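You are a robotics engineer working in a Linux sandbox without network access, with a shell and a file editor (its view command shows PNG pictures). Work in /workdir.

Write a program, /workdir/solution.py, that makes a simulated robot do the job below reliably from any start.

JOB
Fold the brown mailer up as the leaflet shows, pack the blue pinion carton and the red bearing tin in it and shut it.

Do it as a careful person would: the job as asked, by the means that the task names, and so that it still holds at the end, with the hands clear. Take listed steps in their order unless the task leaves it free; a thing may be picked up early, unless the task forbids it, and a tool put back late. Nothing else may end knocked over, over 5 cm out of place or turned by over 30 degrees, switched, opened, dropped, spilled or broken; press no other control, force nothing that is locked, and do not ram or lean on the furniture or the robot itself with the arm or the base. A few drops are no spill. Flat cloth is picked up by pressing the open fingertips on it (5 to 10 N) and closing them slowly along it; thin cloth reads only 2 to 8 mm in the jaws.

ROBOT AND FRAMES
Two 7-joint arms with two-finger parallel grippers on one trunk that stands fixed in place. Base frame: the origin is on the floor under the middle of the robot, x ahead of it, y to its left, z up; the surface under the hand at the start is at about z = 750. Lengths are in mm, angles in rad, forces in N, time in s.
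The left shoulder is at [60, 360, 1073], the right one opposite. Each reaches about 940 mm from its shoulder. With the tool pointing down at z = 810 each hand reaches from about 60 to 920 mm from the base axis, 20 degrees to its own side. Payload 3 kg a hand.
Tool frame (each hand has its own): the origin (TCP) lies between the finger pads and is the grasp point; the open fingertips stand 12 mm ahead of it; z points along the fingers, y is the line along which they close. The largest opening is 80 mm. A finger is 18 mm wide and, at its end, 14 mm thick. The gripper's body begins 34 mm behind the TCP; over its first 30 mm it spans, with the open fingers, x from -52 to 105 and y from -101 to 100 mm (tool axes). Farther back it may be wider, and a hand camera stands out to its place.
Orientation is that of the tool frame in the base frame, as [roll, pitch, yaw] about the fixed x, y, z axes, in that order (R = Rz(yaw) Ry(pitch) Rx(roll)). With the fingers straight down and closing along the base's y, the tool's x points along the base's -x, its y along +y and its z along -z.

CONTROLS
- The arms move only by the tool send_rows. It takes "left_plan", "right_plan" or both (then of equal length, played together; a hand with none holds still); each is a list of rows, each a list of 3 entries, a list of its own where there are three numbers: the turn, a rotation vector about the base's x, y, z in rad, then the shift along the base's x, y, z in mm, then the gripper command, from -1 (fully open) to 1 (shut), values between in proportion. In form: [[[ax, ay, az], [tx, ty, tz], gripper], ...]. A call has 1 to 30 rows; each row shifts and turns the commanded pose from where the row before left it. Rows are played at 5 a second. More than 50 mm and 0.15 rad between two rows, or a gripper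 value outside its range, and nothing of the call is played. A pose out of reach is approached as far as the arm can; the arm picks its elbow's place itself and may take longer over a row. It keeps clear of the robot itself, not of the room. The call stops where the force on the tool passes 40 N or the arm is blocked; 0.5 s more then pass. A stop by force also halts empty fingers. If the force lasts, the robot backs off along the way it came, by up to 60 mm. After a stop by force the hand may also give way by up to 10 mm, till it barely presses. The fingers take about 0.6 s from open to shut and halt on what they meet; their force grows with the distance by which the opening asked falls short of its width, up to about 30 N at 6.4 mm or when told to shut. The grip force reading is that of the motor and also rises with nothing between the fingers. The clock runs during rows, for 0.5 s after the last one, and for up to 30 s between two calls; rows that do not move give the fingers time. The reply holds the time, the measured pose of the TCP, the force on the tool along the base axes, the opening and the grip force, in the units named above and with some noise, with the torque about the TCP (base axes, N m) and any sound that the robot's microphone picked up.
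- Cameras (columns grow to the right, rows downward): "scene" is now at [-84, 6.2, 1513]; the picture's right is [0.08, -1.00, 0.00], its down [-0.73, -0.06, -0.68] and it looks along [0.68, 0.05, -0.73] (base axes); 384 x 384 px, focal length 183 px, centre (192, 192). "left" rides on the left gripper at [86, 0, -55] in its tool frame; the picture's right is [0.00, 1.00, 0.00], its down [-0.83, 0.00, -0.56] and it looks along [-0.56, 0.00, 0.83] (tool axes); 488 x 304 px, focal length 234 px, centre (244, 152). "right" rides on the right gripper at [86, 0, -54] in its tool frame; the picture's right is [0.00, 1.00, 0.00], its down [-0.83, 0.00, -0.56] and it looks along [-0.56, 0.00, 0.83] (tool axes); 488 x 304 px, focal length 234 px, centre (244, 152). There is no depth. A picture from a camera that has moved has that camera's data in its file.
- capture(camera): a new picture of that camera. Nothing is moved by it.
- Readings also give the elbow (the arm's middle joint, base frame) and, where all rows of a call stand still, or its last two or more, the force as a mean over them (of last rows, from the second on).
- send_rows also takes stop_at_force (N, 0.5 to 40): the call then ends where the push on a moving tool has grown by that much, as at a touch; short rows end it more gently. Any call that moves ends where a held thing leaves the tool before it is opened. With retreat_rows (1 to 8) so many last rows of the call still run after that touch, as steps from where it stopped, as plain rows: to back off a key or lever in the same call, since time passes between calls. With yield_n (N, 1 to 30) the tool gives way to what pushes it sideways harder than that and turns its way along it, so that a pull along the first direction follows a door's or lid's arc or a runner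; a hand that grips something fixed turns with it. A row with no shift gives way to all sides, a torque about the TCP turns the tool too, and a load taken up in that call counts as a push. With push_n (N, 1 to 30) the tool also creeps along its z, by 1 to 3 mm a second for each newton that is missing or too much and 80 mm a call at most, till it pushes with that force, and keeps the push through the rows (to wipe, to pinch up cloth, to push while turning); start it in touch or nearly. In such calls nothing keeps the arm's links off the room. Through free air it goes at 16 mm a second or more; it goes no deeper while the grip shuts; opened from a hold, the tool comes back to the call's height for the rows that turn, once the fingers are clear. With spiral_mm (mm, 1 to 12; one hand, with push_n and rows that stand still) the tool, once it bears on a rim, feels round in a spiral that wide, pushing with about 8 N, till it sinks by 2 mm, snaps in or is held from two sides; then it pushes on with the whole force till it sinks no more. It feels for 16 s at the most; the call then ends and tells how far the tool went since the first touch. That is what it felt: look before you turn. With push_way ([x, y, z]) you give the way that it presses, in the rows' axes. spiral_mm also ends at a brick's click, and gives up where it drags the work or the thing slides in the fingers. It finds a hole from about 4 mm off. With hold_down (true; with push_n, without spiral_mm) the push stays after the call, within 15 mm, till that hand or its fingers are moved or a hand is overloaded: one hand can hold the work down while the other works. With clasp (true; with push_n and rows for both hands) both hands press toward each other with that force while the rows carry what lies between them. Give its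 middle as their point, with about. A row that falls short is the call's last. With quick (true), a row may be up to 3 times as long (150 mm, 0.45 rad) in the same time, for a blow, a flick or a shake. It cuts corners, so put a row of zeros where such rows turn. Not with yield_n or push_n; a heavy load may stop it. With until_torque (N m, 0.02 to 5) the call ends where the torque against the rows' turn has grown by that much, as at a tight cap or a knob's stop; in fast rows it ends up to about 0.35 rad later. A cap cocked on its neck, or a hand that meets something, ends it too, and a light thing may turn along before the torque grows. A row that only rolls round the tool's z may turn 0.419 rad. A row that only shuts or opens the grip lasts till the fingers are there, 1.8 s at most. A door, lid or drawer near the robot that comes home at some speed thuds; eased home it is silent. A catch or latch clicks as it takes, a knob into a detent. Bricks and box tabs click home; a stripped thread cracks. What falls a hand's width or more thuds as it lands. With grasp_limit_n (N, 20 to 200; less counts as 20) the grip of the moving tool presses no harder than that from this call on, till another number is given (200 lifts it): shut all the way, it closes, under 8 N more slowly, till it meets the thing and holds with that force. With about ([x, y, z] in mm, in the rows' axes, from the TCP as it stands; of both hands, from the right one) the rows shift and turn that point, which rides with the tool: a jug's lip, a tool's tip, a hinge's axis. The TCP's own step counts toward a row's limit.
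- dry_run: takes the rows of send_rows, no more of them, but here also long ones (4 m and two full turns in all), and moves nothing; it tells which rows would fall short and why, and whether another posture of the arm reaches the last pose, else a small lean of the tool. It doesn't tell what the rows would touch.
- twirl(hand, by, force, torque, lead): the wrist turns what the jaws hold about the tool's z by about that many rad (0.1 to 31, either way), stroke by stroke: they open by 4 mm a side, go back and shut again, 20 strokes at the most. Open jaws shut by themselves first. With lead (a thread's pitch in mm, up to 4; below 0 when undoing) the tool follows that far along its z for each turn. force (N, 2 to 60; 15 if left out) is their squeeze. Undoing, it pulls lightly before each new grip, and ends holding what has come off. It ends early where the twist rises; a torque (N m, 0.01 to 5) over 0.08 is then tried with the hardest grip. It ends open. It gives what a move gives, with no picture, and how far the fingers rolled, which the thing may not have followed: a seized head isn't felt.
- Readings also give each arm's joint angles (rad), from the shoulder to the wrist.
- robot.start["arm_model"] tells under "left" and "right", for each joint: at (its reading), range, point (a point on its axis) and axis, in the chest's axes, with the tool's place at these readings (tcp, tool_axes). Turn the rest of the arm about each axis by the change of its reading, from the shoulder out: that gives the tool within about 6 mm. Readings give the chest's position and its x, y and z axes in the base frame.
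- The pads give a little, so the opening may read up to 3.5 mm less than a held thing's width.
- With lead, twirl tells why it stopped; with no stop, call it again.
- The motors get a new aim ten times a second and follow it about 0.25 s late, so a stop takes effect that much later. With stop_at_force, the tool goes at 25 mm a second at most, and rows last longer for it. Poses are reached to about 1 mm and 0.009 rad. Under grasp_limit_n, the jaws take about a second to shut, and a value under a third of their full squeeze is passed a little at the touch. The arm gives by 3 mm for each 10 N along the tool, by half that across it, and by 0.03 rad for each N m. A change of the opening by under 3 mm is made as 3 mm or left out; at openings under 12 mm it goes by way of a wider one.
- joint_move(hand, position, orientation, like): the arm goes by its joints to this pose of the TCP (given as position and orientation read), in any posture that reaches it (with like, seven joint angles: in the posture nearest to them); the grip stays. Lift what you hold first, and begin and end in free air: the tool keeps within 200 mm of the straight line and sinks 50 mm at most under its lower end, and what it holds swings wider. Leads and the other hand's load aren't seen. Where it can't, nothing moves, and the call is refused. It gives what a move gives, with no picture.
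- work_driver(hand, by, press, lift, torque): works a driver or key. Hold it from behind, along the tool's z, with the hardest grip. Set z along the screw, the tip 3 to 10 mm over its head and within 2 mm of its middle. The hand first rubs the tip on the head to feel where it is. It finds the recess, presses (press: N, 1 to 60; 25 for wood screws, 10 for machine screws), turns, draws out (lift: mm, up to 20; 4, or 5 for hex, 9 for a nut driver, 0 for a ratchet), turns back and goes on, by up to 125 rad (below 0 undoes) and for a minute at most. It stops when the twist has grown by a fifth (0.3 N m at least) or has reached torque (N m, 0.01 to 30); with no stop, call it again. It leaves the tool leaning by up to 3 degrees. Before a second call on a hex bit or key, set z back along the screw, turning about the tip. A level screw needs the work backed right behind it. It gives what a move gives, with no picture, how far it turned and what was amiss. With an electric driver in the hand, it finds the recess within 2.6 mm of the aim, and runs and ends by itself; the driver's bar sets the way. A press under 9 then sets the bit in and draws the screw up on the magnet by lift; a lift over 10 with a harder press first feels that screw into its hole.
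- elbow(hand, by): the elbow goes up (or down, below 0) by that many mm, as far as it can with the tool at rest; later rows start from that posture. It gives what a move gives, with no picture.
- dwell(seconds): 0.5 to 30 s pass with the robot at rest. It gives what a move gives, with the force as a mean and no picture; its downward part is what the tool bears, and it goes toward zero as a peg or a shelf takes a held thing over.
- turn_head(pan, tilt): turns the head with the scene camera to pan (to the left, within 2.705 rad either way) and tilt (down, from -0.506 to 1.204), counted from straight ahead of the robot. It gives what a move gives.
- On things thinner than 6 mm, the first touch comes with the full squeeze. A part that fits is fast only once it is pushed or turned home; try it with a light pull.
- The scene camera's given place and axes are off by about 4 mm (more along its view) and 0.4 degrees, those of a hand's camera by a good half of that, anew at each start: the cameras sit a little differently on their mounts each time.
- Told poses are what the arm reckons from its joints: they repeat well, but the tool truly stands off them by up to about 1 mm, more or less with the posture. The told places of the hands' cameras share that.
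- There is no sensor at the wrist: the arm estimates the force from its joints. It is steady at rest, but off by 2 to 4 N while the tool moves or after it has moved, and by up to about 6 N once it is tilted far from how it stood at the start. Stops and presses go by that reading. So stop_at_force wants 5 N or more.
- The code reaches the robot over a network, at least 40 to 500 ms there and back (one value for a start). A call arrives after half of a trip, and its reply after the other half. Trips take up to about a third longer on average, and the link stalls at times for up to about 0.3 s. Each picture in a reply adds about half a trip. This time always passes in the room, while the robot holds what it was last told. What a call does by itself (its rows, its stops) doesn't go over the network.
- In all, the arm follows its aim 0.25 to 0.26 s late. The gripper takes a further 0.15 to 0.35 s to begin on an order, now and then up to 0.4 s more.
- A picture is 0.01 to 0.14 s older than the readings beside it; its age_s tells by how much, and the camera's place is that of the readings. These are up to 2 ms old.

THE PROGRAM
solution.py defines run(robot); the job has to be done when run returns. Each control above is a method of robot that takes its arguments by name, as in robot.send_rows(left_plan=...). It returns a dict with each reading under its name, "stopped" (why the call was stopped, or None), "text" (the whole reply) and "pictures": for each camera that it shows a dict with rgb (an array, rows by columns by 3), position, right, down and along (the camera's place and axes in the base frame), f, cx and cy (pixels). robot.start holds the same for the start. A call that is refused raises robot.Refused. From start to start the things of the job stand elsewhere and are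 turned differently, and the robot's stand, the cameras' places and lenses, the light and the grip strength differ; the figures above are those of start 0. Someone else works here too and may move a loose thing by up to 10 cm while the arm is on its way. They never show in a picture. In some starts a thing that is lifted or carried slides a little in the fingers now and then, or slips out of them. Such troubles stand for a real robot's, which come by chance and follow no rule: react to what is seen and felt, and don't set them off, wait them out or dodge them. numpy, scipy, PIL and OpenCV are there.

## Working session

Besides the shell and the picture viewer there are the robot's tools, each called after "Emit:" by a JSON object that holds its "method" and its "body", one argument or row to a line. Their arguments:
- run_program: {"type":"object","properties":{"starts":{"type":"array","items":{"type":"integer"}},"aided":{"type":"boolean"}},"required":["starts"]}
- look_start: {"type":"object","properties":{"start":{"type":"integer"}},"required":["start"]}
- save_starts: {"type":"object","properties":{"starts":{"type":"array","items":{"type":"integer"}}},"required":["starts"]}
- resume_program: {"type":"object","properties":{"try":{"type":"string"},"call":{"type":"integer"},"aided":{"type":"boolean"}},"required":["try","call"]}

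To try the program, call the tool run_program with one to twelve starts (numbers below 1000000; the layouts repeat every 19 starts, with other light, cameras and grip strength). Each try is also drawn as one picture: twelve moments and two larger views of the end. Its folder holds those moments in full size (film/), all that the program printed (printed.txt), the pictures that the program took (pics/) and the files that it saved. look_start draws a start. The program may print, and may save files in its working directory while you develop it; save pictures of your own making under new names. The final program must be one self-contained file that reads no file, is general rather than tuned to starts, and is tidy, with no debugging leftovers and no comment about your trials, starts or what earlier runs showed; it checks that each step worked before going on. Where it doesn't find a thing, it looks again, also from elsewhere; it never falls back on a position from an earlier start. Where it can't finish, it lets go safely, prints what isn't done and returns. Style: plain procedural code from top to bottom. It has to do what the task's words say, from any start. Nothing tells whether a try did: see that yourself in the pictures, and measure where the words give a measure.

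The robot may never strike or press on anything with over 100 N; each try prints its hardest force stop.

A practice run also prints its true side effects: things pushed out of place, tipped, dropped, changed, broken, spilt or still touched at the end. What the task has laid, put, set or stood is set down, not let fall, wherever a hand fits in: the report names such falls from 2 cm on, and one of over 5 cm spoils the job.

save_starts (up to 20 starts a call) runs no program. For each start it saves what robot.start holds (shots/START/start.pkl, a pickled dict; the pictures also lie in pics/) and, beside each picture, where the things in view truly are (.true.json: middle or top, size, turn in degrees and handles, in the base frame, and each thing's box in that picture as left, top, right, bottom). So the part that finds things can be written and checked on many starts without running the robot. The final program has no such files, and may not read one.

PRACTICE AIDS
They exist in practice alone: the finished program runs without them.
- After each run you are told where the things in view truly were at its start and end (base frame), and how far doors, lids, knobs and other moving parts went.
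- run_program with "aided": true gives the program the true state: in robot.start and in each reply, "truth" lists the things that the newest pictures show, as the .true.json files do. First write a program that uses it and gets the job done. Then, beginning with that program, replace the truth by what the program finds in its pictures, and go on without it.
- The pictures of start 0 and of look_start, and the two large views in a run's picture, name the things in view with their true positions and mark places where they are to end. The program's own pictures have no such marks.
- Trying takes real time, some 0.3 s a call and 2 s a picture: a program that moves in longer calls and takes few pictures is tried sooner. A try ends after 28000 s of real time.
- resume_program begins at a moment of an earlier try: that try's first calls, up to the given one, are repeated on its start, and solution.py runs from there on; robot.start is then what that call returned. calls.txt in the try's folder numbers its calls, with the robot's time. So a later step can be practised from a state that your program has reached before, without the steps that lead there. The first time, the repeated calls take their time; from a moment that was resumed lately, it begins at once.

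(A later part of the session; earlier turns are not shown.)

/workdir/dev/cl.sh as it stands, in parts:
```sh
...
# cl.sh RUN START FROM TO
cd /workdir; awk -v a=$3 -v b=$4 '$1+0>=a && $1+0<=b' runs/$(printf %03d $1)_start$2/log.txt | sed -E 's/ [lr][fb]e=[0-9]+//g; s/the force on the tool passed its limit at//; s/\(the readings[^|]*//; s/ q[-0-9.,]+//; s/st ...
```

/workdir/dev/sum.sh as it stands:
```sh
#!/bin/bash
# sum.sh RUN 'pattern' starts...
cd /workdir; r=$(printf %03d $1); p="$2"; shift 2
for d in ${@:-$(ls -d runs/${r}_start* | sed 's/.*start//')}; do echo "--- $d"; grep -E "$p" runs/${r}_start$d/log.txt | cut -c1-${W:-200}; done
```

Emit:
{"method": "run_program", "body": {
  "starts": [3,20,21,23,28,29,30,33],
  "aided": true
}}

```text
start 3: the program ran to its end; ended at 1003 s after 472 calls; force stops 2, the hardest at 40 N; side effects: none; picture: runs/046_start3/film.png
truly, at the start (base frame, mm): brown mailer middle [437.0, 77.0, 751.0], turned -95.0 degrees; blue pinion carton middle [540.0, 242.0, 759.0], turned 0.0 degrees; brown mailer inside top [440.0, 77.0, 753.0], turned -95.0 degrees; red bearing tin middle [576.0, -269.0, 758.0], turned -84.0 degrees; yellow club t-shirt middle [511.0, 412.0, 802.0], its own corners (two of the hem, then the upper outer ends) [[631.0, 433.0, 805.0], [628.0, 368.0, 800.0], [541.0, 341.0, 801.0], [545.0, 484.0, 803.0]], the middle of its top edge [636.0, 412.0, 799.0], 27% lying open; desk lamp middle [846.0, -425.0, 978.0], turned -78.0 degrees; brown mailer right lid wing middle [590.0, -31.0, 751.0], turned to 0.0 degrees (shut 90.0, open 0.0); folded yellow club t-shirt middle [529.0, 411.0, 760.0], turned -91.0 degrees; brown mailer right back ear middle [508.0, -32.0, 751.0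], turned to 0.0 degrees (shut 90.0, open 0.0); brown mailer left inner wall middle [453.0, 257.0, 751.0], turned to -0.0 degrees (shut 90.0, open 0.0); brown mailer left back ear middle [526.0, 172.0, 751.0], turned to 0.0 degrees (shut 90.0, open 0.0); brown mailer left lid wing middle [607.0, 157.0, 751.0], turned to 0.0 degrees (shut 90.0, open 0.0); brown mailer right inner wall middle [421.0, -103.0, 751.0], turned to -0.0 degrees (shut 90.0, open 0.0); brown mailer left outer wall middle [447.0, 191.0, 751.0], turned to -0.0 degrees (shut 90.0, open 0.0); brown mailer tuck flap middle [675.0, 56.0, 751.0], turned to -0.0 degrees (shut 90.0, open 0.0); brown mailer lid middle [598.0, 63.0, 751.0], turned to -0.0 degrees (shut 90.0, open 0.0)
truly, at the end (base frame, mm): brown mailer right wall top middle [465.0, -131.0, 812.0], turned to 91.7 degrees (shut 90.0, open 0.0); brown mailer left wall top middle [467.0, 30.0, 812.0], turned to 91.8 degrees (shut 90.0, open 0.0); brown mailer right outer wall middle [465.0, -134.0, 782.0], turned to 89.6 degrees (shut 90.0, open 0.0); brown mailer right lid wing middle [467.0, -121.0, 788.0], turned to 94.0 degrees (shut 90.0, open 0.0); brown mailer left outer wall middle [467.0, 33.0, 782.0], turned to 89.6 degrees (shut 90.0, open 0.0); brown mailer left lid wing middle [469.0, 21.0, 788.0], turned to 90.4 degrees (shut 90.0, open 0.0); brown mailer right inner wall middle [465.0, -127.0, 783.0], turned to 87.7 degrees (shut 90.0, open 0.0); brown mailer left inner wall middle [467.0, 26.0, 783.0], turned to 87.5 degrees (shut 90.0, open 0.0); brown mailer lid middle [467.0, -51.0, 810.0], turned to 91.4 degrees (shut 90.0, open 0.0); brown mailer back wall middle [517.0, -51.0, 782.0], turned to 91.2 degrees (shut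 90.0, open 0.0); brown mailer front wall middle [414.0, -50.0, 782.0], turned to 89.2 degrees (shut 90.0, open 0.0); yellow club t-shirt middle [511.0, 412.0, 802.0], its own corners (two of the hem, then the upper outer ends) [[631.0, 433.0, 805.0], [628.0, 368.0, 800.0], [541.0, 341.0, 801.0], [545.0, 484.0, 803.0]], the middle of its top edge [636.0, 412.0, 799.0], 27% lying open; instruction sheet middle [385.0, -450.0, 750.0], its own corners [[273.0, -387.0, 750.0], [288.0, -535.0, 750.0], [497.0, -513.0, 750.0], [482.0, -366.0, 750.0]], 100% lying open; folded yellow club t-shirt middle [529.0, 411.0, 760.0], turned -91.0 degrees; mailer leaflet middle [847.0, 124.0, 883.0], turned -74.0 degrees; parts scale middle [665.0, -550.0, 759.0], turned -90.0 degrees
truly, parts that move: brown mailer right lid wing turns from 90 (shut) to 0 (open) degrees: 0 at the start, -6.8 to 169 on the way, 94 at the end; brown mailer right back ear turns from 90 (shut) to 0 (open) degrees: 0 at the start, 0 to 156.5 on the way, 89.4 at the end; brown mailer left inner wall turns from 90 (shut) to 0 (open) degrees: -0 at the start, -0 to 154.2 on the way, 87.5 at the end; brown mailer left back ear turns from 90 (shut) to 0 (open) degrees: 0 at the start, 0 to 158.3 on the way, 89.4 at the end; brown mailer left lid wing turns from 90 (shut) to 0 (open) degrees: 0 at the start, -1.5 to 156.9 on the way, 90.4 at the end; brown mailer right inner wall turns from 90 (shut) to 0 (open) degrees: -0 at the start, -0.1 to 154.3 on the way, 87.7 at the end; brown mailer left outer wall turns from 90 (shut) to 0 (open) degrees: -0 at the start, -0.1 to 90.5 on the way, 89.6 at the end; brown mailer tuck flap turns from 90 (shut) to 0 (open) degrees: -0 at the start, -6.1 to 121.3 on the way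, 88.1 at the end
The mailer is folded, packed and shut.

start 20: the program ran to its end; ended at 776 s after 450 calls; force stops 1, the hardest at 40 N; side effects: none; picture: runs/046_start20/film.png
truly, at the start (base frame, mm): brown mailer middle [529.0, 60.0, 751.0], turned -96.0 degrees; blue pinion carton middle [690.0, 264.0, 759.0], turned 13.0 degrees; brown mailer inside top [533.0, 60.0, 753.0], turned -96.0 degrees; red bearing tin middle [605.0, -180.0, 758.0], turned -111.0 degrees; brown mailer right inner wall middle [509.0, -119.0, 751.0], turned to -0.0 degrees (shut 90.0, open 0.0); yellow club t-shirt middle [611.0, 462.0, 802.0], its own corners (two of the hem, then the upper outer ends) [[731.0, 483.0, 805.0], [728.0, 418.0, 800.0], [641.0, 391.0, 801.0], [645.0, 534.0, 803.0]], the middle of its top edge [736.0, 462.0, 799.0], 27% lying open; brown mailer left inner wall middle [550.0, 240.0, 751.0], turned to -0.0 degrees (shut 90.0, open 0.0); brown mailer right wall top middle [513.0, -87.0, 751.0], turned to -0.0 degrees (shut 90.0, open 0.0); brown mailer right back ear middle [598.0, -51.0, 751.0], turned to 0.0 degrees (shut 90.0, open 0.0); brown mailer left wall top middle [546.0, 207.0, 751.0], turned to -0.0 degrees (shut 90.0, open 0.0); brown mailer right outer wall middle [517.0, -53.0, 751.0], turned to -0.0 degrees (shut 90.0, open 0.0); brown mailer right lid wing middle [680.0, -52.0, 751.0], turned to 0.0 degrees (shut 90.0, open 0.0); brown mailer left outer wall middle [542.0, 174.0, 751.0], turned to -0.0 degrees (shut 90.0, open 0.0); brown mailer left front ear middle [461.0, 171.0, 751.0], turned to -0.0 degrees (shut 90.0, open 0.0); folded yellow club t-shirt middle [629.0, 461.0, 760.0], turned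 -91.0 degrees; brown mailer left back ear middle [621.0, 153.0, 751.0], turned to 0.0 degrees (shut 90.0, open 0.0)
truly, at the end (base frame, mm): brown mailer right wall top middle [503.0, -74.0, 812.0], turned to 92.1 degrees (shut 90.0, open 0.0); brown mailer left wall top middle [505.0, 87.0, 812.0], turned to 92.1 degrees (shut 90.0, open 0.0); brown mailer right lid wing middle [504.0, -65.0, 788.0], turned to 92.1 degrees (shut 90.0, open 0.0); brown mailer right outer wall middle [503.0, -77.0, 782.0], turned to 89.6 degrees (shut 90.0, open 0.0); brown mailer left lid wing middle [506.0, 79.0, 788.0], turned to 89.0 degrees (shut 90.0, open 0.0); brown mailer left outer wall middle [505.0, 90.0, 782.0], turned to 89.6 degrees (shut 90.0, open 0.0); brown mailer right inner wall middle [503.0, -70.0, 783.0], turned to 87.2 degrees (shut 90.0, open 0.0); brown mailer left inner wall middle [504.0, 83.0, 783.0], turned to 87.2 degrees (shut 90.0, open 0.0); brown mailer lid middle [504.0, 7.0, 810.0], turned to 91.4 degrees (shut 90.0, open 0.0); brown mailer back wall middle [555.0, 6.0, 782.0], turned to 91.2 degrees (shut 90.0, open 0.0); brown mailer front wall middle [452.0, 7.0, 782.0], turned to 89.2 degrees (shut 90.0, open 0.0); instruction sheet middle [485.0, -400.0, 750.0], its own corners [[373.0, -337.0, 750.0], [388.0, -485.0, 750.0], [597.0, -463.0, 750.0], [582.0, -316.0, 750.0]], 100% lying open; yellow club t-shirt middle [611.0, 462.0, 802.0], its own corners (two of the hem, then the upper outer ends) [[731.0, 483.0, 805.0], [728.0, 418.0, 800.0], [641.0, 391.0, 801.0], [645.0, 534.0, 803.0]], the middle of its top edge [736.0, 462.0, 799.0], 27% lying open; folded yellow club t-shirt middle [629.0, 461.0, 760.0], turned -91.0 degrees
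truly, parts that move: brown mailer right inner wall turns from 90 (shut) to 0 (open) degrees: -0 at the start, -0.1 to 154.3 on the way, 87.2 at the end; brown mailer left inner wall turns from 90 (shut) to 0 (open) degrees: -0 at the start, -0 to 154.2 on the way, 87.2 at the end; brown mailer right wall top turns from 90 (shut) to 0 (open) degrees: -0 at the start, -0.1 to 94.9 on the way, 92.1 at the end; brown mailer right back ear turns from 90 (shut) to 0 (open) degrees: 0 at the start, 0 to 156 on the way, 89.5 at the end; brown mailer left wall top turns from 90 (shut) to 0 (open) degrees: -0 at the start, -0 to 94.9 on the way, 92.1 at the end; brown mailer right outer wall turns from 90 (shut) to 0 (open) degrees: -0 at the start, -0 to 90.5 on the way, 89.6 at the end; brown mailer right lid wing turns from 90 (shut) to 0 (open) degrees: 0 at the start, -8.1 to 162.3 on the way, 92.1 at the end; brown mailer left outer wall turns from 90 (shut) to 0 (open) degrees: -0 at the start, -0.1 to 90.5 on the way, 89.6 at the end
The mailer is folded, packed and shut.

start 21: the program ran to its end; ended at 878 s after 480 calls; force stops 2, the hardest at 40 N; side effects: none; picture: runs/046_start21/film.png
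truly, at the start (base frame, mm): brown mailer middle [555.0, 49.0, 751.0], turned -86.0 degrees; blue pinion carton middle [656.0, 228.0, 759.0], turned -6.0 degrees; brown mailer inside top [559.0, 50.0, 753.0], turned -86.0 degrees; red bearing tin middle [680.0, -260.0, 758.0], turned -115.0 degrees; brown mailer left inner wall middle [543.0, 230.0, 751.0], turned to -0.0 degrees (shut 90.0, open 0.0); brown mailer left wall top middle [545.0, 197.0, 751.0], turned to -0.0 degrees (shut 90.0, open 0.0); yellow club t-shirt middle [611.0, 412.0, 802.0], its own corners (two of the hem, then the upper outer ends) [[731.0, 433.0, 805.0], [728.0, 368.0, 800.0], [641.0, 341.0, 801.0], [645.0, 484.0, 803.0]], the middle of its top edge [736.0, 412.0, 799.0], 27% lying open; brown mailer left front ear middle [468.0, 146.0, 751.0], turned to -0.0 degrees (shut 90.0, open 0.0); brown mailer right inner wall middle [567.0, -131.0, 751.0], turned to -0.0 degrees (shut 90.0, open 0.0); brown mailer left outer wall middle [547.0, 163.0, 751.0], turned to -0.0 degrees (shut 90.0, open 0.0); brown mailer right wall top middle [565.0, -98.0, 751.0], turned to -0.0 degrees (shut 90.0, open 0.0); brown mailer right front ear middle [481.0, -58.0, 751.0], turned to -0.0 degrees (shut 90.0, open 0.0); brown mailer right outer wall middle [563.0, -65.0, 751.0], turned to -0.0 degrees (shut 90.0, open 0.0); brown mailer left back ear middle [629.0, 157.0, 751.0], turned to 0.0 degrees (shut 90.0, open 0.0); folded yellow club t-shirt middle [629.0, 411.0, 760.0], turned -91.0 degrees; brown mailer front wall middle [474.0, 44.0, 751.0], turned to 0.0 degrees (shut 90.0, open 0.0)
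truly, at the end (base frame, mm): brown mailer right wall top middle [496.0, -140.0, 813.0], turned to 89.7 degrees (shut 90.0, open 0.0); brown mailer left wall top middle [497.0, 20.0, 812.0], turned to 91.5 degrees (shut 90.0, open 0.0); brown mailer right outer wall middle [496.0, -143.0, 782.0], turned to 89.5 degrees (shut 90.0, open 0.0); brown mailer right lid wing middle [497.0, -130.0, 788.0], turned to 94.1 degrees (shut 90.0, open 0.0); brown mailer right inner wall middle [496.0, -136.0, 783.0], turned to 89.6 degrees (shut 90.0, open 0.0); brown mailer left outer wall middle [497.0, 24.0, 782.0], turned to 89.5 degrees (shut 90.0, open 0.0); brown mailer left lid wing middle [498.0, 11.0, 788.0], turned to 92.5 degrees (shut 90.0, open 0.0); brown mailer left inner wall middle [497.0, 16.0, 783.0], turned to 87.9 degrees (shut 90.0, open 0.0); brown mailer lid middle [497.0, -60.0, 810.0], turned to 91.5 degrees (shut 90.0, open 0.0); brown mailer back wall middle [547.0, -60.0, 782.0], turned to 91.1 degrees (shut 90.0, open 0.0); brown mailer front wall middle [444.0, -60.0, 782.0], turned to 89.2 degrees (shut 90.0, open 0.0); instruction sheet middle [485.0, -450.0, 750.0], its own corners [[373.0, -387.0, 750.0], [388.0, -535.0, 750.0], [597.0, -513.0, 750.0], [582.0, -366.0, 750.0]], 100% lying open; yellow club t-shirt middle [611.0, 412.0, 802.0], its own corners (two of the hem, then the upper outer ends) [[731.0, 433.0, 805.0], [728.0, 368.0, 800.0], [641.0, 341.0, 801.0], [645.0, 484.0, 803.0]], the middle of its top edge [736.0, 412.0, 799.0], 27% lying open; folded yellow club t-shirt middle [629.0, 411.0, 760.0], turned -91.0 degrees
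truly, parts that move: brown mailer left inner wall turns from 90 (shut) to 0 (open) degrees: -0 at the start, -0 to 154.2 on the way, 87.9 at the end; brown mailer left wall top turns from 90 (shut) to 0 (open) degrees: -0 at the start, -0 to 94.6 on the way, 91.5 at the end; brown mailer left front ear turns from 90 (shut) to 0 (open) degrees: -0 at the start, -0 to 153 on the way, 89.4 at the end; brown mailer right inner wall turns from 90 (shut) to 0 (open) degrees: -0 at the start, -0.1 to 154.3 on the way, 89.6 at the end; brown mailer left outer wall turns from 90 (shut) to 0 (open) degrees: -0 at the start, -0 to 90.5 on the way, 89.5 at the end; brown mailer right wall top turns from 90 (shut) to 0 (open) degrees: -0 at the start, -0.1 to 92.8 on the way, 89.7 at the end; brown mailer right front ear turns from 90 (shut) to 0 (open) degrees: -0 at the start, -0 to 152.6 on the way, 89.4 at the end; brown mailer right outer wall turns from 90 (shut) to 0 (open) degrees: -0 at the start, -0 to 90.5 on the way, 89.5 at the end
The mailer is folded, packed and shut.

start 23: the program ran to its end; ended at 809 s after 468 calls; force stops 3, the hardest at 40 N; side effects: none; picture: runs/046_start23/film.png
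truly, at the start (base frame, mm): brown mailer middle [456.0, 66.0, 751.0], turned -81.0 degrees; blue pinion carton middle [540.0, 242.0, 759.0], turned 0.0 degrees; brown mailer inside top [460.0, 67.0, 753.0], turned -81.0 degrees; red bearing tin middle [564.0, -249.0, 758.0], turned -122.0 degrees; yellow club t-shirt middle [511.0, 412.0, 802.0], its own corners (two of the hem, then the upper outer ends) [[631.0, 433.0, 805.0], [628.0, 368.0, 800.0], [541.0, 341.0, 801.0], [545.0, 484.0, 803.0]], the middle of its top edge [636.0, 412.0, 799.0], 27% lying open; folded yellow club t-shirt middle [529.0, 411.0, 760.0], turned -91.0 degrees; brown mailer right inner wall middle [483.0, -113.0, 751.0], turned to -0.0 degrees (shut 90.0, open 0.0); brown mailer left inner wall middle [429.0, 245.0, 751.0], turned to -0.0 degrees (shut 90.0, open 0.0); brown mailer left back ear middle [521.0, 180.0, 751.0], turned to 0.0 degrees (shut 90.0, open 0.0); brown mailer left wall top middle [434.0, 212.0, 751.0], turned to -0.0 degrees (shut 90.0, open 0.0); brown mailer left lid wing middle [603.0, 184.0, 751.0], turned to 0.0 degrees (shut 90.0, open 0.0); brown mailer right wall top middle [478.0, -80.0, 751.0], turned to -0.0 degrees (shut 90.0, open 0.0); brown mailer left outer wall middle [439.0, 179.0, 751.0], turned to -0.0 degrees (shut 90.0, open 0.0); brown mailer right outer wall middle [473.0, -47.0, 751.0], turned to -0.0 degrees (shut 90.0, open 0.0); brown mailer right back ear middle [551.0, -23.0, 751.0], turned to 0.0 degrees (shut 90.0, open 0.0); brown mailer right lid wing middle [631.0, -3.0, 751.0], turned to 0.0 degrees (shut 90.0, open 0.0)
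truly, at the end (base frame, mm): brown mailer left wall top middle [472.0, 29.0, 812.0], turned to 91.2 degrees (shut 90.0, open 0.0); brown mailer right wall top middle [481.0, -131.0, 813.0], turned to 78.6 degrees (shut 90.0, open 0.0); brown mailer left outer wall middle [472.0, 32.0, 782.0], turned to 89.5 degrees (shut 90.0, open 0.0); brown mailer left lid wing middle [474.0, 20.0, 788.0], turned to 92.5 degrees (shut 90.0, open 0.0); brown mailer right outer wall middle [481.0, -134.0, 782.0], turned to 89.7 degrees (shut 90.0, open 0.0); brown mailer right lid wing middle [482.0, -122.0, 788.0], turned to 92.4 degrees (shut 90.0, open 0.0); brown mailer left inner wall middle [473.0, 25.0, 783.0], turned to 88.2 degrees (shut 90.0, open 0.0); brown mailer right inner wall middle [481.0, -127.0, 784.0], turned to 100.6 degrees (shut 90.0, open 0.0); brown mailer lid middle [477.0, -51.0, 810.0], turned to 91.5 degrees (shut 90.0, open 0.0); brown mailer back wall middle [527.0, -48.0, 782.0], turned to 91.1 degrees (shut 90.0, open 0.0); brown mailer front wall middle [425.0, -54.0, 782.0], turned to 89.3 degrees (shut 90.0, open 0.0); instruction sheet middle [385.0, -450.0, 750.0], its own corners [[273.0, -387.0, 750.0], [288.0, -535.0, 750.0], [497.0, -513.0, 750.0], [482.0, -366.0, 750.0]], 100% lying open; yellow club t-shirt middle [511.0, 412.0, 802.0], its own corners (two of the hem, then the upper outer ends) [[631.0, 433.0, 805.0], [628.0, 368.0, 800.0], [541.0, 341.0, 801.0], [545.0, 484.0, 803.0]], the middle of its top edge [636.0, 412.0, 799.0], 27% lying open; folded yellow club t-shirt middle [529.0, 411.0, 760.0], turned -91.0 degrees; mailer leaflet middle [877.0, 100.0, 883.0], turned -90.0 degrees; parts scale middle [665.0, -550.0, 759.0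], turned -90.0 degrees
truly, parts that move: brown mailer right inner wall turns from 90 (shut) to 0 (open) degrees: -0 at the start, -0.1 to 154.3 on the way, 100.6 at the end; brown mailer left inner wall turns from 90 (shut) to 0 (open) degrees: -0 at the start, -0 to 154.3 on the way, 88.2 at the end; brown mailer left back ear turns from 90 (shut) to 0 (open) degrees: 0 at the start, 0 to 158.8 on the way, 89.4 at the end; brown mailer left wall top turns from 90 (shut) to 0 (open) degrees: -0 at the start, -0 to 94.7 on the way, 91.2 at the end; brown mailer left lid wing turns from 90 (shut) to 0 (open) degrees: 0 at the start, -1.5 to 161.9 on the way, 92.5 at the end; brown mailer right wall top turns from 90 (shut) to 0 (open) degrees: -0 at the start, -1.1 to 81.4 on the way, 78.6 at the end; brown mailer left outer wall turns from 90 (shut) to 0 (open) degrees: -0 at the start, -0.1 to 90.5 on the way, 89.5 at the end; brown mailer right outer wall turns from 90 (shut) to 0 (open) degrees: -0 at the start, -0 to 90.5 on the way, 89.7 at the end
The mailer is folded, packed and shut.

start 28: the program ran to its end; ended at 975 s after 520 calls; force stops 2, the hardest at 40 N; side effects: none; picture: runs/046_start28/film.png
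truly, at the start (base frame, mm): brown mailer middle [551.0, 0.0, 751.0], turned -120.0 degrees; blue pinion carton middle [690.0, 213.0, 759.0], turned -29.0 degrees; brown mailer inside top [555.0, -2.0, 753.0], turned -120.0 degrees; red bearing tin middle [662.0, -241.0, 758.0], turned -94.0 degrees; brown mailer left front ear middle [532.0, 129.0, 751.0], turned to -0.0 degrees (shut 90.0, open 0.0); yellow club t-shirt middle [611.0, 412.0, 802.0], its own corners (two of the hem, then the upper outer ends) [[731.0, 433.0, 805.0], [728.0, 368.0, 800.0], [641.0, 341.0, 801.0], [645.0, 484.0, 803.0]], the middle of its top edge [736.0, 412.0, 799.0], 27% lying open; brown mailer right back ear middle [571.0, -129.0, 751.0], turned to 0.0 degrees (shut 90.0, open 0.0); brown mailer right inner wall middle [462.0, -158.0, 751.0], turned to -0.0 degrees (shut 90.0, open 0.0); brown mailer left inner wall middle [640.0, 157.0, 751.0], turned to -0.0 degrees (shut 90.0, open 0.0); brown mailer right wall top middle [478.0, -129.0, 751.0], turned to -0.0 degrees (shut 90.0, open 0.0); brown mailer left wall top middle [624.0, 128.0, 751.0], turned to -0.0 degrees (shut 90.0, open 0.0); brown mailer right lid wing middle [646.0, -162.0, 751.0], turned to 0.0 degrees (shut 90.0, open 0.0); brown mailer right outer wall middle [495.0, -99.0, 751.0], turned to -0.0 degrees (shut 90.0, open 0.0); brown mailer left outer wall middle [607.0, 99.0, 751.0], turned to -0.0 degrees (shut 90.0, open 0.0); folded yellow club t-shirt middle [631.0, 419.0, 781.0], turned -89.0 degrees; folded yellow club t-shirt middle [629.0, 411.0, 760.0], turned -91.0 degrees
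truly, at the end (base frame, mm): brown mailer right wall top middle [498.0, -136.0, 813.0], turned to 85.9 degrees (shut 90.0, open 0.0); brown mailer left wall top middle [495.0, 24.0, 813.0], turned to 87.2 degrees (shut 90.0, open 0.0); brown mailer left outer wall middle [495.0, 28.0, 782.0], turned to 89.5 degrees (shut 90.0, open 0.0); brown mailer right outer wall middle [498.0, -139.0, 782.0], turned to 89.6 degrees (shut 90.0, open 0.0); brown mailer right lid wing middle [499.0, -127.0, 788.0], turned to 91.8 degrees (shut 90.0, open 0.0); brown mailer left lid wing middle [497.0, 15.0, 788.0], turned to 92.9 degrees (shut 90.0, open 0.0); brown mailer right inner wall middle [498.0, -132.0, 783.0], turned to 93.4 degrees (shut 90.0, open 0.0); brown mailer left inner wall middle [495.0, 21.0, 783.0], turned to 92.1 degrees (shut 90.0, open 0.0); brown mailer lid middle [497.0, -56.0, 810.0], turned to 91.5 degrees (shut 90.0, open 0.0); brown mailer back wall middle [548.0, -55.0, 782.0], turned to 91.1 degrees (shut 90.0, open 0.0); brown mailer front wall middle [445.0, -57.0, 782.0], turned to 89.2 degrees (shut 90.0, open 0.0); instruction sheet middle [485.0, -450.0, 750.0], its own corners [[373.0, -387.0, 750.0], [388.0, -535.0, 750.0], [597.0, -513.0, 750.0], [582.0, -366.0, 750.0]], 100% lying open; yellow club t-shirt middle [611.0, 412.0, 802.0], its own corners (two of the hem, then the upper outer ends) [[731.0, 433.0, 805.0], [728.0, 368.0, 800.0], [641.0, 341.0, 801.0], [645.0, 484.0, 803.0]], the middle of its top edge [736.0, 412.0, 799.0], 27% lying open; folded yellow club t-shirt middle [629.0, 411.0, 760.0], turned -91.0 degrees
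truly, parts that move: brown mailer left front ear turns from 90 (shut) to 0 (open) degrees: -0 at the start, -0 to 151.4 on the way, 89.4 at the end; brown mailer right back ear turns from 90 (shut) to 0 (open) degrees: 0 at the start, -0.1 to 155.5 on the way, 89.4 at the end; brown mailer right inner wall turns from 90 (shut) to 0 (open) degrees: -0 at the start, -0.1 to 154.3 on the way, 93.4 at the end; brown mailer left inner wall turns from 90 (shut) to 0 (open) degrees: -0 at the start, -0 to 154.3 on the way, 92.1 at the end; brown mailer right wall top turns from 90 (shut) to 0 (open) degrees: -0 at the start, -0.1 to 88.7 on the way, 85.9 at the end; brown mailer left wall top turns from 90 (shut) to 0 (open) degrees: -0 at the start, -0.1 to 90.5 on the way, 87.2 at the end; brown mailer right lid wing turns from 90 (shut) to 0 (open) degrees: 0 at the start, -7 to 160.8 on the way, 91.8 at the end; brown mailer right outer wall turns from 90 (shut) to 0 (open) degrees: -0 at the start, -0 to 90.6 on the way, 89.6 at the end
The mailer is folded, packed and shut.

start 29: the program ran to its end; ended at 834 s after 452 calls; force stops 1, the hardest at 40 N; side effects: none; picture: runs/046_start29/film.png
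truly, at the start (base frame, mm): brown mailer middle [470.0, 17.0, 751.0], turned -127.0 degrees; blue pinion carton middle [629.0, 260.0, 759.0], turned -10.0 degrees; brown mailer inside top [473.0, 14.0, 753.0], turned -127.0 degrees; red bearing tin middle [590.0, -218.0, 758.0], turned -90.0 degrees; brown mailer left front ear middle [466.0, 147.0, 751.0], turned to -0.0 degrees (shut 90.0, open 0.0); brown mailer left inner wall middle [578.0, 162.0, 751.0], turned to -0.0 degrees (shut 90.0, open 0.0); brown mailer left wall top middle [558.0, 136.0, 751.0], turned to -0.0 degrees (shut 90.0, open 0.0); brown mailer left outer wall middle [538.0, 108.0, 751.0], turned to -0.0 degrees (shut 90.0, open 0.0); yellow club t-shirt middle [561.0, 462.0, 802.0], its own corners (two of the hem, then the upper outer ends) [[681.0, 483.0, 805.0], [678.0, 418.0, 800.0], [591.0, 392.0, 801.0], [595.0, 534.0, 803.0]], the middle of its top edge [686.0, 462.0, 799.0], 27% lying open; folded yellow club t-shirt middle [581.0, 469.0, 781.0], turned -89.0 degrees; brown mailer front wall middle [404.0, 65.0, 751.0], turned to 0.0 degrees (shut 90.0, open 0.0); folded yellow club t-shirt middle [579.0, 461.0, 760.0], turned -91.0 degrees; brown mailer left back ear middle [596.0, 51.0, 751.0], turned to 0.0 degrees (shut 90.0, open 0.0); brown mailer right lid wing middle [544.0, -156.0, 751.0], turned to 0.0 degrees (shut 90.0, open 0.0); brown mailer right back ear middle [474.0, -114.0, 751.0], turned to 0.0 degrees (shut 90.0, open 0.0); brown mailer lid middle [600.0, -80.0, 751.0], turned to -0.0 degrees (shut 90.0, open 0.0)
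truly, at the end (base frame, mm): brown mailer right wall top middle [482.0, -105.0, 812.0], turned to 92.6 degrees (shut 90.0, open 0.0); brown mailer left wall top middle [472.0, 55.0, 812.0], turned to 91.2 degrees (shut 90.0, open 0.0); brown mailer right outer wall middle [482.0, -108.0, 782.0], turned to 89.6 degrees (shut 90.0, open 0.0); brown mailer right lid wing middle [483.0, -96.0, 788.0], turned to 92.0 degrees (shut 90.0, open 0.0); brown mailer left lid wing middle [474.0, 47.0, 788.0], turned to 90.1 degrees (shut 90.0, open 0.0); brown mailer left outer wall middle [471.0, 59.0, 782.0], turned to 89.5 degrees (shut 90.0, open 0.0); brown mailer right inner wall middle [482.0, -101.0, 783.0], turned to 86.7 degrees (shut 90.0, open 0.0); brown mailer left inner wall middle [472.0, 52.0, 783.0], turned to 88.1 degrees (shut 90.0, open 0.0); brown mailer lid middle [477.0, -25.0, 810.0], turned to 91.5 degrees (shut 90.0, open 0.0); brown mailer back wall middle [528.0, -21.0, 782.0], turned to 91.1 degrees (shut 90.0, open 0.0); brown mailer front wall middle [425.0, -28.0, 782.0], turned to 89.3 degrees (shut 90.0, open 0.0); instruction sheet middle [435.0, -400.0, 750.0], its own corners [[323.0, -337.0, 750.0], [338.0, -485.0, 750.0], [547.0, -463.0, 750.0], [532.0, -315.0, 750.0]], 100% lying open; yellow club t-shirt middle [561.0, 462.0, 802.0], its own corners (two of the hem, then the upper outer ends) [[681.0, 483.0, 805.0], [678.0, 418.0, 800.0], [591.0, 392.0, 801.0], [595.0, 534.0, 803.0]], the middle of its top edge [686.0, 462.0, 799.0], 27% lying open; folded yellow club t-shirt middle [579.0, 461.0, 760.0], turned -91.0 degrees; parts scale middle [715.0, -500.0, 759.0], turned -90.0 degrees
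truly, parts that move: brown mailer left front ear turns from 90 (shut) to 0 (open) degrees: -0 at the start, -0 to 151.5 on the way, 89.4 at the end; brown mailer left inner wall turns from 90 (shut) to 0 (open) degrees: -0 at the start, -0 to 154.3 on the way, 88.1 at the end; brown mailer left wall top turns from 90 (shut) to 0 (open) degrees: -0 at the start, -0 to 94.4 on the way, 91.2 at the end; brown mailer left outer wall turns from 90 (shut) to 0 (open) degrees: -0 at the start, -0.1 to 90.5 on the way, 89.5 at the end; brown mailer front wall turns from 90 (shut) to 0 (open) degrees: 0 at the start, 0 to 130.3 on the way, 89.3 at the end; brown mailer left back ear turns from 90 (shut) to 0 (open) degrees: 0 at the start, 0 to 158.8 on the way, 89.5 at the end; brown mailer right lid wing turns from 90 (shut) to 0 (open) degrees: 0 at the start, -9.4 to 161.5 on the way, 92 at the end; brown mailer right back ear turns from 90 (shut) to 0 (open) degrees: 0 at the start, 0 to 155 on the way, 89.5 at the end
The mailer is folded, packed and shut.

start 30: the program ran to its end; ended at 845 s after 452 calls; force stops 2, the hardest at 40 N; side effects: none; picture: runs/046_start30/film.png
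truly, at the start (base frame, mm): brown mailer middle [567.0, -16.0, 751.0], turned -76.0 degrees; blue pinion carton middle [675.0, 227.0, 759.0], turned -23.0 degrees; brown mailer inside top [571.0, -15.0, 753.0], turned -76.0 degrees; red bearing tin middle [709.0, -241.0, 758.0], turned -68.0 degrees; brown mailer right inner wall middle [612.0, -191.0, 751.0], turned to -0.0 degrees (shut 90.0, open 0.0); brown mailer right wall top middle [603.0, -159.0, 751.0], turned to -0.0 degrees (shut 90.0, open 0.0); brown mailer right outer wall middle [595.0, -127.0, 751.0], turned to -0.0 degrees (shut 90.0, open 0.0); brown mailer right front ear middle [514.0, -135.0, 751.0], turned to -0.0 degrees (shut 90.0, open 0.0); brown mailer right back ear middle [670.0, -95.0, 751.0], turned to 0.0 degrees (shut 90.0, open 0.0); brown mailer left inner wall middle [522.0, 159.0, 751.0], turned to -0.0 degrees (shut 90.0, open 0.0); yellow club t-shirt middle [661.0, 412.0, 802.0], its own corners (two of the hem, then the upper outer ends) [[781.0, 433.0, 805.0], [778.0, 368.0, 800.0], [691.0, 342.0, 801.0], [695.0, 484.0, 803.0]], the middle of its top edge [786.0, 412.0, 799.0], 27% lying open; brown mailer left wall top middle [530.0, 127.0, 751.0], turned to -0.0 degrees (shut 90.0, open 0.0); brown mailer left back ear middle [619.0, 103.0, 751.0], turned to 0.0 degrees (shut 90.0, open 0.0); brown mailer left outer wall middle [538.0, 94.0, 751.0], turned to -0.0 degrees (shut 90.0, open 0.0); folded yellow club t-shirt middle [681.0, 419.0, 781.0], turned -89.0 degrees; brown mailer right lid wing middle [748.0, -67.0, 751.0], turned to 0.0 degrees (shut 90.0, open 0.0)
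truly, at the end (base frame, mm): brown mailer left wall top middle [497.0, 34.0, 813.0], turned to 79.4 degrees (shut 90.0, open 0.0); brown mailer right wall top middle [506.0, -127.0, 812.0], turned to 91.2 degrees (shut 90.0, open 0.0); brown mailer right outer wall middle [506.0, -130.0, 782.0], turned to 89.5 degrees (shut 90.0, open 0.0); brown mailer left outer wall middle [497.0, 37.0, 782.0], turned to 89.6 degrees (shut 90.0, open 0.0); brown mailer left lid wing middle [499.0, 25.0, 788.0], turned to 91.8 degrees (shut 90.0, open 0.0); brown mailer right lid wing middle [506.0, -116.0, 788.0], turned to 95.9 degrees (shut 90.0, open 0.0); brown mailer left inner wall middle [498.0, 30.0, 784.0], turned to 99.9 degrees (shut 90.0, open 0.0); brown mailer right inner wall middle [505.0, -123.0, 783.0], turned to 88.1 degrees (shut 90.0, open 0.0); brown mailer lid middle [502.0, -47.0, 810.0], turned to 91.4 degrees (shut 90.0, open 0.0); brown mailer back wall middle [552.0, -44.0, 782.0], turned to 91.2 degrees (shut 90.0, open 0.0); brown mailer front wall middle [450.0, -49.0, 782.0], turned to 89.2 degrees (shut 90.0, open 0.0); instruction sheet middle [535.0, -450.0, 750.0], its own corners [[423.0, -387.0, 750.0], [438.0, -535.0, 750.0], [647.0, -513.0, 750.0], [632.0, -365.0, 750.0]], 100% lying open; yellow club t-shirt middle [661.0, 412.0, 802.0], its own corners (two of the hem, then the upper outer ends) [[781.0, 433.0, 805.0], [778.0, 368.0, 800.0], [691.0, 342.0, 801.0], [695.0, 484.0, 803.0]], the middle of its top edge [786.0, 412.0, 799.0], 27% lying open; folded yellow club t-shirt middle [679.0, 411.0, 760.0], turned -91.0 degrees
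truly, parts that move: brown mailer right inner wall turns from 90 (shut) to 0 (open) degrees: -0 at the start, -0 to 154.2 on the way, 88.1 at the end; brown mailer right wall top turns from 90 (shut) to 0 (open) degrees: -0 at the start, -0 to 94.8 on the way, 91.2 at the end; brown mailer right outer wall turns from 90 (shut) to 0 (open) degrees: -0 at the start, -0.1 to 90.5 on the way, 89.5 at the end; brown mailer right front ear turns from 90 (shut) to 0 (open) degrees: -0 at the start, -0 to 152.7 on the way, 89.4 at the end; brown mailer right back ear turns from 90 (shut) to 0 (open) degrees: 0 at the start, -0.1 to 156.3 on the way, 89.4 at the end; brown mailer left inner wall turns from 90 (shut) to 0 (open) degrees: -0 at the start, -0 to 154.3 on the way, 99.9 at the end; brown mailer left wall top turns from 90 (shut) to 0 (open) degrees: -0 at the start, -0 to 82.5 on the way, 79.4 at the end; brown mailer left back ear turns from 90 (shut) to 0 (open) degrees: 0 at the start, 0 to 158.4 on the way, 89.5 at the end
The mailer is folded, packed and shut.

start 33: the program ran to its end; ended at 822 s after 456 calls; force stops 2, the hardest at 40 N; side effects: none; picture: runs/046_start33/film.png
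truly, at the start (base frame, mm): brown mailer middle [470.0, 34.0, 751.0], turned -114.0 degrees; blue pinion carton middle [681.0, 210.0, 759.0], turned 5.0 degrees; brown mailer inside top [474.0, 32.0, 753.0], turned -114.0 degrees; red bearing tin middle [623.0, -252.0, 758.0], turned -63.0 degrees; brown mailer right back ear middle [501.0, -93.0, 751.0], turned to 0.0 degrees (shut 90.0, open 0.0); brown mailer right inner wall middle [396.0, -131.0, 751.0], turned to -0.0 degrees (shut 90.0, open 0.0); brown mailer right lid wing middle [579.0, -119.0, 751.0], turned to 0.0 degrees (shut 90.0, open 0.0); brown mailer left inner wall middle [544.0, 198.0, 751.0], turned to -0.0 degrees (shut 90.0, open 0.0); brown mailer right wall top middle [409.0, -101.0, 751.0], turned to -0.0 degrees (shut 90.0, open 0.0); brown mailer left wall top middle [531.0, 168.0, 751.0], turned to -0.0 degrees (shut 90.0, open 0.0); brown mailer left front ear middle [439.0, 160.0, 751.0], turned to -0.0 degrees (shut 90.0, open 0.0); brown mailer left outer wall middle [517.0, 138.0, 751.0], turned to -0.0 degrees (shut 90.0, open 0.0); brown mailer right outer wall middle [423.0, -70.0, 751.0], turned to -0.0 degrees (shut 90.0, open 0.0); brown mailer left back ear middle [586.0, 94.0, 751.0], turned to 0.0 degrees (shut 90.0, open 0.0); yellow club t-shirt middle [611.0, 412.0, 802.0], its own corners (two of the hem, then the upper outer ends) [[731.0, 433.0, 805.0], [728.0, 368.0, 800.0], [641.0, 341.0, 801.0], [645.0, 484.0, 803.0]], the middle of its top edge [736.0, 412.0, 799.0], 27% lying open; brown mailer front wall middle [396.0, 67.0, 751.0], turned to 0.0 degrees (shut 90.0, open 0.0)
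truly, at the end (base frame, mm): brown mailer right wall top middle [478.0, -141.0, 812.0], turned to 91.4 degrees (shut 90.0, open 0.0); brown mailer left wall top middle [470.0, 19.0, 812.0], turned to 91.6 degrees (shut 90.0, open 0.0); brown mailer right outer wall middle [478.0, -144.0, 782.0], turned to 89.5 degrees (shut 90.0, open 0.0); brown mailer right lid wing middle [479.0, -132.0, 788.0], turned to 91.5 degrees (shut 90.0, open 0.0); brown mailer left lid wing middle [472.0, 11.0, 788.0], turned to 89.9 degrees (shut 90.0, open 0.0); brown mailer left outer wall middle [470.0, 22.0, 782.0], turned to 89.6 degrees (shut 90.0, open 0.0); brown mailer right inner wall middle [478.0, -137.0, 783.0], turned to 87.9 degrees (shut 90.0, open 0.0); brown mailer left inner wall middle [470.0, 15.0, 783.0], turned to 87.7 degrees (shut 90.0, open 0.0); brown mailer lid middle [474.0, -61.0, 810.0], turned to 91.5 degrees (shut 90.0, open 0.0); brown mailer back wall middle [525.0, -59.0, 782.0], turned to 91.1 degrees (shut 90.0, open 0.0); brown mailer front wall middle [422.0, -64.0, 782.0], turned to 89.2 degrees (shut 90.0, open 0.0); instruction sheet middle [485.0, -450.0, 750.0], its own corners [[373.0, -387.0, 750.0], [388.0, -535.0, 750.0], [597.0, -513.0, 750.0], [582.0, -366.0, 750.0]], 100% lying open; yellow club t-shirt middle [611.0, 412.0, 802.0], its own corners (two of the hem, then the upper outer ends) [[731.0, 433.0, 805.0], [728.0, 368.0, 800.0], [641.0, 341.0, 801.0], [645.0, 484.0, 803.0]], the middle of its top edge [736.0, 412.0, 799.0], 27% lying open; folded yellow club t-shirt middle [629.0, 411.0, 760.0], turned -91.0 degrees
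truly, parts that move: brown mailer right back ear turns from 90 (shut) to 0 (open) degrees: 0 at the start, 0 to 154.9 on the way, 89.5 at the end; brown mailer right inner wall turns from 90 (shut) to 0 (open) degrees: -0 at the start, -0 to 154.3 on the way, 87.9 at the end; brown mailer right lid wing turns from 90 (shut) to 0 (open) degrees: 0 at the start, -5.5 to 161.7 on the way, 91.5 at the end; brown mailer left inner wall turns from 90 (shut) to 0 (open) degrees: -0 at the start, -0 to 154.2 on the way, 87.7 at the end; brown mailer right wall top turns from 90 (shut) to 0 (open) degrees: -0 at the start, -0 to 94.6 on the way, 91.4 at the end; brown mailer left wall top turns from 90 (shut) to 0 (open) degrees: -0 at the start, -0 to 94.8 on the way, 91.6 at the end; brown mailer left front ear turns from 90 (shut) to 0 (open) degrees: -0 at the start, -0 to 151.6 on the way, 89.4 at the end; brown mailer left outer wall turns from 90 (shut) to 0 (open) degrees: -0 at the start, -0.1 to 90.5 on the way, 89.6 at the end
The mailer is folded, packed and shut.
```

```bash
cd /workdir; for s in "23 r" "30 l" "20 l" "33 r"; do set -- $s; echo "--- $s"; grep -E "roll_side t=[0-9]+ $2" runs/046_start$1/log.txt | tail -11 | head -10 | sed -E "s/ [lr][fb]e=[0-9]+//g; s/ q[-0-9.,]+//; s/the force on the tool passed its limit at//; s/\(the readings[^|]*//; s/; the comm[^|]*//; s/ F=[0-9]+//; s/ B=[0-9]+//; s/ L=[-0-9]+//; s/roll_side t=[0-9]+//" | { if [ $2 = r ]; then sed -E 's/ l[OTI]=[0-9]+//g'; else cat; fi; } | cut -c1-140; done; W=110 dev/sum.sh 46 'SHIFT|STUCK|REFUSED|leant|near the' | grep -v "^---" | head -20; W=60 dev/sum.sh 46 'GLANCE' | awk '{printf "%s ", ($1=="---")?"\n"$2":":substr($3,1,1) $NF}'
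```

```text
--- 23 r
316  r p[  0. -81.  34.] F[-2. -2.  1.] g11 STOP stopped in row 5 (right hand): the held thing left the tool| rO=90 rT=56 rI=122 | [-1. -2. 
317  r p[  0. -82.  34.] F[-1. -4.  2.] g12 | rO=90 rT=57 rI=121 | [-1. -2.  1.] y-1 t0
318  r p[  0. -82.  33.] F[-1. -2.  0.] g10 | rO=90 rT=60 rI=120 | [-1. -2.  1.] y-1 t0
319  r p[  1. -82.  33.] F[-4. -7. 18.] g10 | rO=90 rT=61 rI=118 | [-1. -2.  1.] y-1 t0
320  r p[  1. -82.  32.] F[-5. -8. 24.] g11 | rO=90 rT=65 rI=115 | [-1. -2.  1.] y-1 t0
321  r p[  1. -82.  31.] F[-6. -8. 27.] g11 | rO=90 rT=78 rI=102 | [-1. -2.  2.] y-1 t0
322  r p[  1. -82.  31.] F[-8. -9. 32.] g11 | rO=90 rT=80 rI=100 | [-1. -2.  2.] y-1 t0 heard: click
323  r p[  1. -82.  31.] F[-9. -9. 35.] g11 | rO=90 rT=81 rI=100 | [-1. -1.  2.] y-1 t1
324  r p[ -0. -82.  32.] F[-1. -1.  1.] g11 | rO=90 rT=81 rI=99 | [-2. -2.  3.] y-1 t1
325  r p[ -0. -82.  32.] F[-1. -1.  0.] g36 | rO=90 rT=80 rI=99 | [-2. -2.  1.] y-1 t0
--- 30 l
234  l p[ 0. 80. 37.] F[1. 1. 1.] g15 H2 STOP stopped in row 4 (left hand): the held thing left the tool| lO=90 lT=48 lI=124 | [1. 3. 2.] y0
236  l p[-0. 80. 36.] F[0. 1. 6.] g15 H11 | lO=90 lT=49 lI=124 | [1. 2. 1.] y0 t0
237  l p[ 0. 81. 35.] F[1. 4. 5.] g13 H11 | lO=90 lT=52 lI=123 | [1. 2. 1.] y0 t0
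238  l p[-0. 82. 34.] F[0. 5. 4.] g11 H11 | lO=90 lT=57 lI=122 | [1. 2. 1.] y0 t0
239  l p[ 1. 82. 32.] F[-5.  9. 18.] g11 H11 | lO=90 lT=60 lI=119 | [1. 2. 1.] y0 t0
240  l p[ 1. 82. 32.] F[-4. 11. 24.] g11 H11 | lO=90 lT=63 lI=117 | [1. 2. 1.] y0 t0
241  l p[ 1. 82. 30.] F[-3.  9. 22.] g11 H11 | lO=90 lT=80 lI=101 | [1. 2. 1.] y0 t0 heard: click
242  l p[ 1. 81. 30.] F[-6. 10. 29.] g11 H10 | lO=90 lT=82 lI=99 | [1. 2. 1.] y0 t0
243  l p[-0. 82. 32.] F[ 2.  1. -2.] g11 H12 | lO=90 lT=82 lI=98 | [1. 2. 3.] y0 t1
244  l p[-0. 82. 33.] F[ 0.  0. -0.] g36 H11 | lO=90 lT=81 lI=98 | [1. 2. 1.] y0 t0
--- 20 l
236  l p[-1. 79. 36.] F[ 1. -1.  1.] g15 H4 STOP stopped in row 4 (left hand): the held thing left the tool| lO=90 lT=47 lI=125 | [-2.  1.  
238  l p[ 1. 81. 35.] F[ 0. -2.  6.] g16 H2 | lO=90 lT=47 lI=125 | [-1.  3.  1.] y-0 t0
239  l p[ 1. 82. 34.] F[ 1. -2.  3.] g14 H2 | lO=90 lT=52 lI=123 | [-1.  3.  1.] y-0 t0
240  l p[ 1. 83. 34.] F[0. 0. 2.] g11 H2 | lO=90 lT=57 lI=121 | [-1.  3.  2.] y-0 t0
241  l p[ 2. 82. 33.] F[-2.  2. 18.] g11 H3 | lO=90 lT=60 lI=119 | [0. 2. 1.] y-0 t0
242  l p[ 2. 82. 32.] F[-5.  4. 24.] g11 H4 | lO=90 lT=71 lI=109 | [0. 2. 1.] y-0 t0
243  l p[ 2. 82. 31.] F[-7.  4. 29.] g12 H2 | lO=90 lT=81 lI=99 | [0. 2. 1.] y-0 t0 heard: click
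244  l p[ 2. 81. 29.] F[-5.  4. 27.] g12 H2 | lO=90 lT=94 lI=87 | [0. 2. 1.] y-0 t0
245  l p[ 1. 82. 33.] F[ 1. -1.  2.] g11 H3 | lO=90 lT=95 lI=86 | [-1.  2.  3.] y1 t1
246  l p[ 1. 82. 33.] F[ 1. -1.  2.] g36 H2 | lO=90 lT=94 lI=86 | [-1.  2.  1.] y1 t0
--- 33 r
306  r p[  0. -81.  36.] F[ 2. -0.  8.] g16 | rO=90 rT=46 rI=126 | [ 0. -4.  1.] y0 t0
307  r p[ -0. -82.  34.] F[ 1. -2.  5.] g13 | rO=90 rT=52 rI=123 | [ 0. -3.  1.] y0 t0
308  r p[ -0. -82.  34.] F[ 1. -2.  3.] g10 | rO=90 rT=59 rI=120 | [ 0. -2.  2.] y0 t0
309  r p[  0. -82.  33.] F[-2. -6. 20.] g10 | rO=90 rT=60 rI=119 | [ 0. -2.  1.] y0 t0
310  r p[  0. -82.  32.] F[-3. -7. 26.] g10 | rO=90 rT=65 rI=115 | [ 0. -2.  1.] y0 t0
311  r p[  0. -82.  32.] F[-5. -7. 30.] g11 | rO=90 rT=68 rI=112 | [ 0. -2.  1.] y0 t0
312  r p[  1. -82.  30.] F[-5. -8. 33.] g11 | rO=90 rT=82 rI=98 | [ 0. -2.  2.] y0 t1 heard: click
313  r p[  1. -82.  29.] F[-5. -9. 36.] g11 | rO=90 rT=95 rI=86 | [ 1. -1.  2.] y0 t0
314  r p[ -0. -82.  33.] F[ 3. -3.  2.] g10 | rO=90 rT=94 rI=86 | [-1. -2.  4.] y0 t1
315  r p[ -0. -82.  33.] F[ 2. -2.  2.] g36 | rO=90 rT=92 rI=87 | [-1. -2.  1.] y0 t0
438 SHIFT shut_lid red bearing tin [513. -19. 761.] [508. -20. 761.] 0
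413 REFUSED joint_move it found no way there; nothing moved
431 SHIFT take_tuck blue pinion carton [503. -28. 762.] [503. -32. 763.] 1
431 SHIFT take_tuck red bearing tin [503. -84. 762.] [504. -88. 763.] 1
467 SHIFT shut_lid red bearing tin [506. -87. 761.] [511. -87. 761.] 0
468 SHIFT shut_lid blue pinion carton [508. -31. 762.] [503. -33. 762.] 0
468 SHIFT shut_lid red bearing tin [511. -87. 761.] [502. -89. 761.] 0
471 SHIFT shut_lid red bearing tin [502. -89. 761.] [498. -91. 761.] 0
39 SHIFT pry blue pinion carton [540. 242. 759.] [544. 241. 759.] 0
407 SHIFT fold_wing red bearing tin [471. -75. 761.] [475. -76. 761.] 0
460 SHIFT shut_lid red bearing tin [477. -77. 761.] [471. -79. 761.] 0
405 SHIFT take_tuck blue pinion carton [504. -18. 762.] [504. -24. 763.] 1
405 SHIFT take_tuck red bearing tin [504. -74. 761.] [506. -81. 764.] 1
414 SHIFT fold_wing blue pinion carton [502. -20. 762.] [494. -22. 762.] 0
414 SHIFT fold_wing red bearing tin [503. -77. 762.] [495. -79. 762.] 0
417 SHIFT fold_wing red bearing tin [498. -78. 762.] [502. -77. 762.] 0

20: f21.3 t9.7 t25.6 l28.9 r22.8 
21: f19.5 t9.2 t25.3 l23.0 r22.9 
23: f21.1 t2.1 t25.3 l27.7 r0.7 r23.6 
28: f2.7 f22.8 t9.1 t25.2 l0.0 l0.0 l27.9 r23.7 
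29: f21.4 t13.8 t25.0 l28.0 r23.4 
3: f2.8 f24.6 t11.0 t26.3 l27.1 r28.3 
30: f19.9 t13.9 t24.9 l27.9 r24.2 
33: f20.8 t11.3 t25.8 l28.0 r28.0 
```

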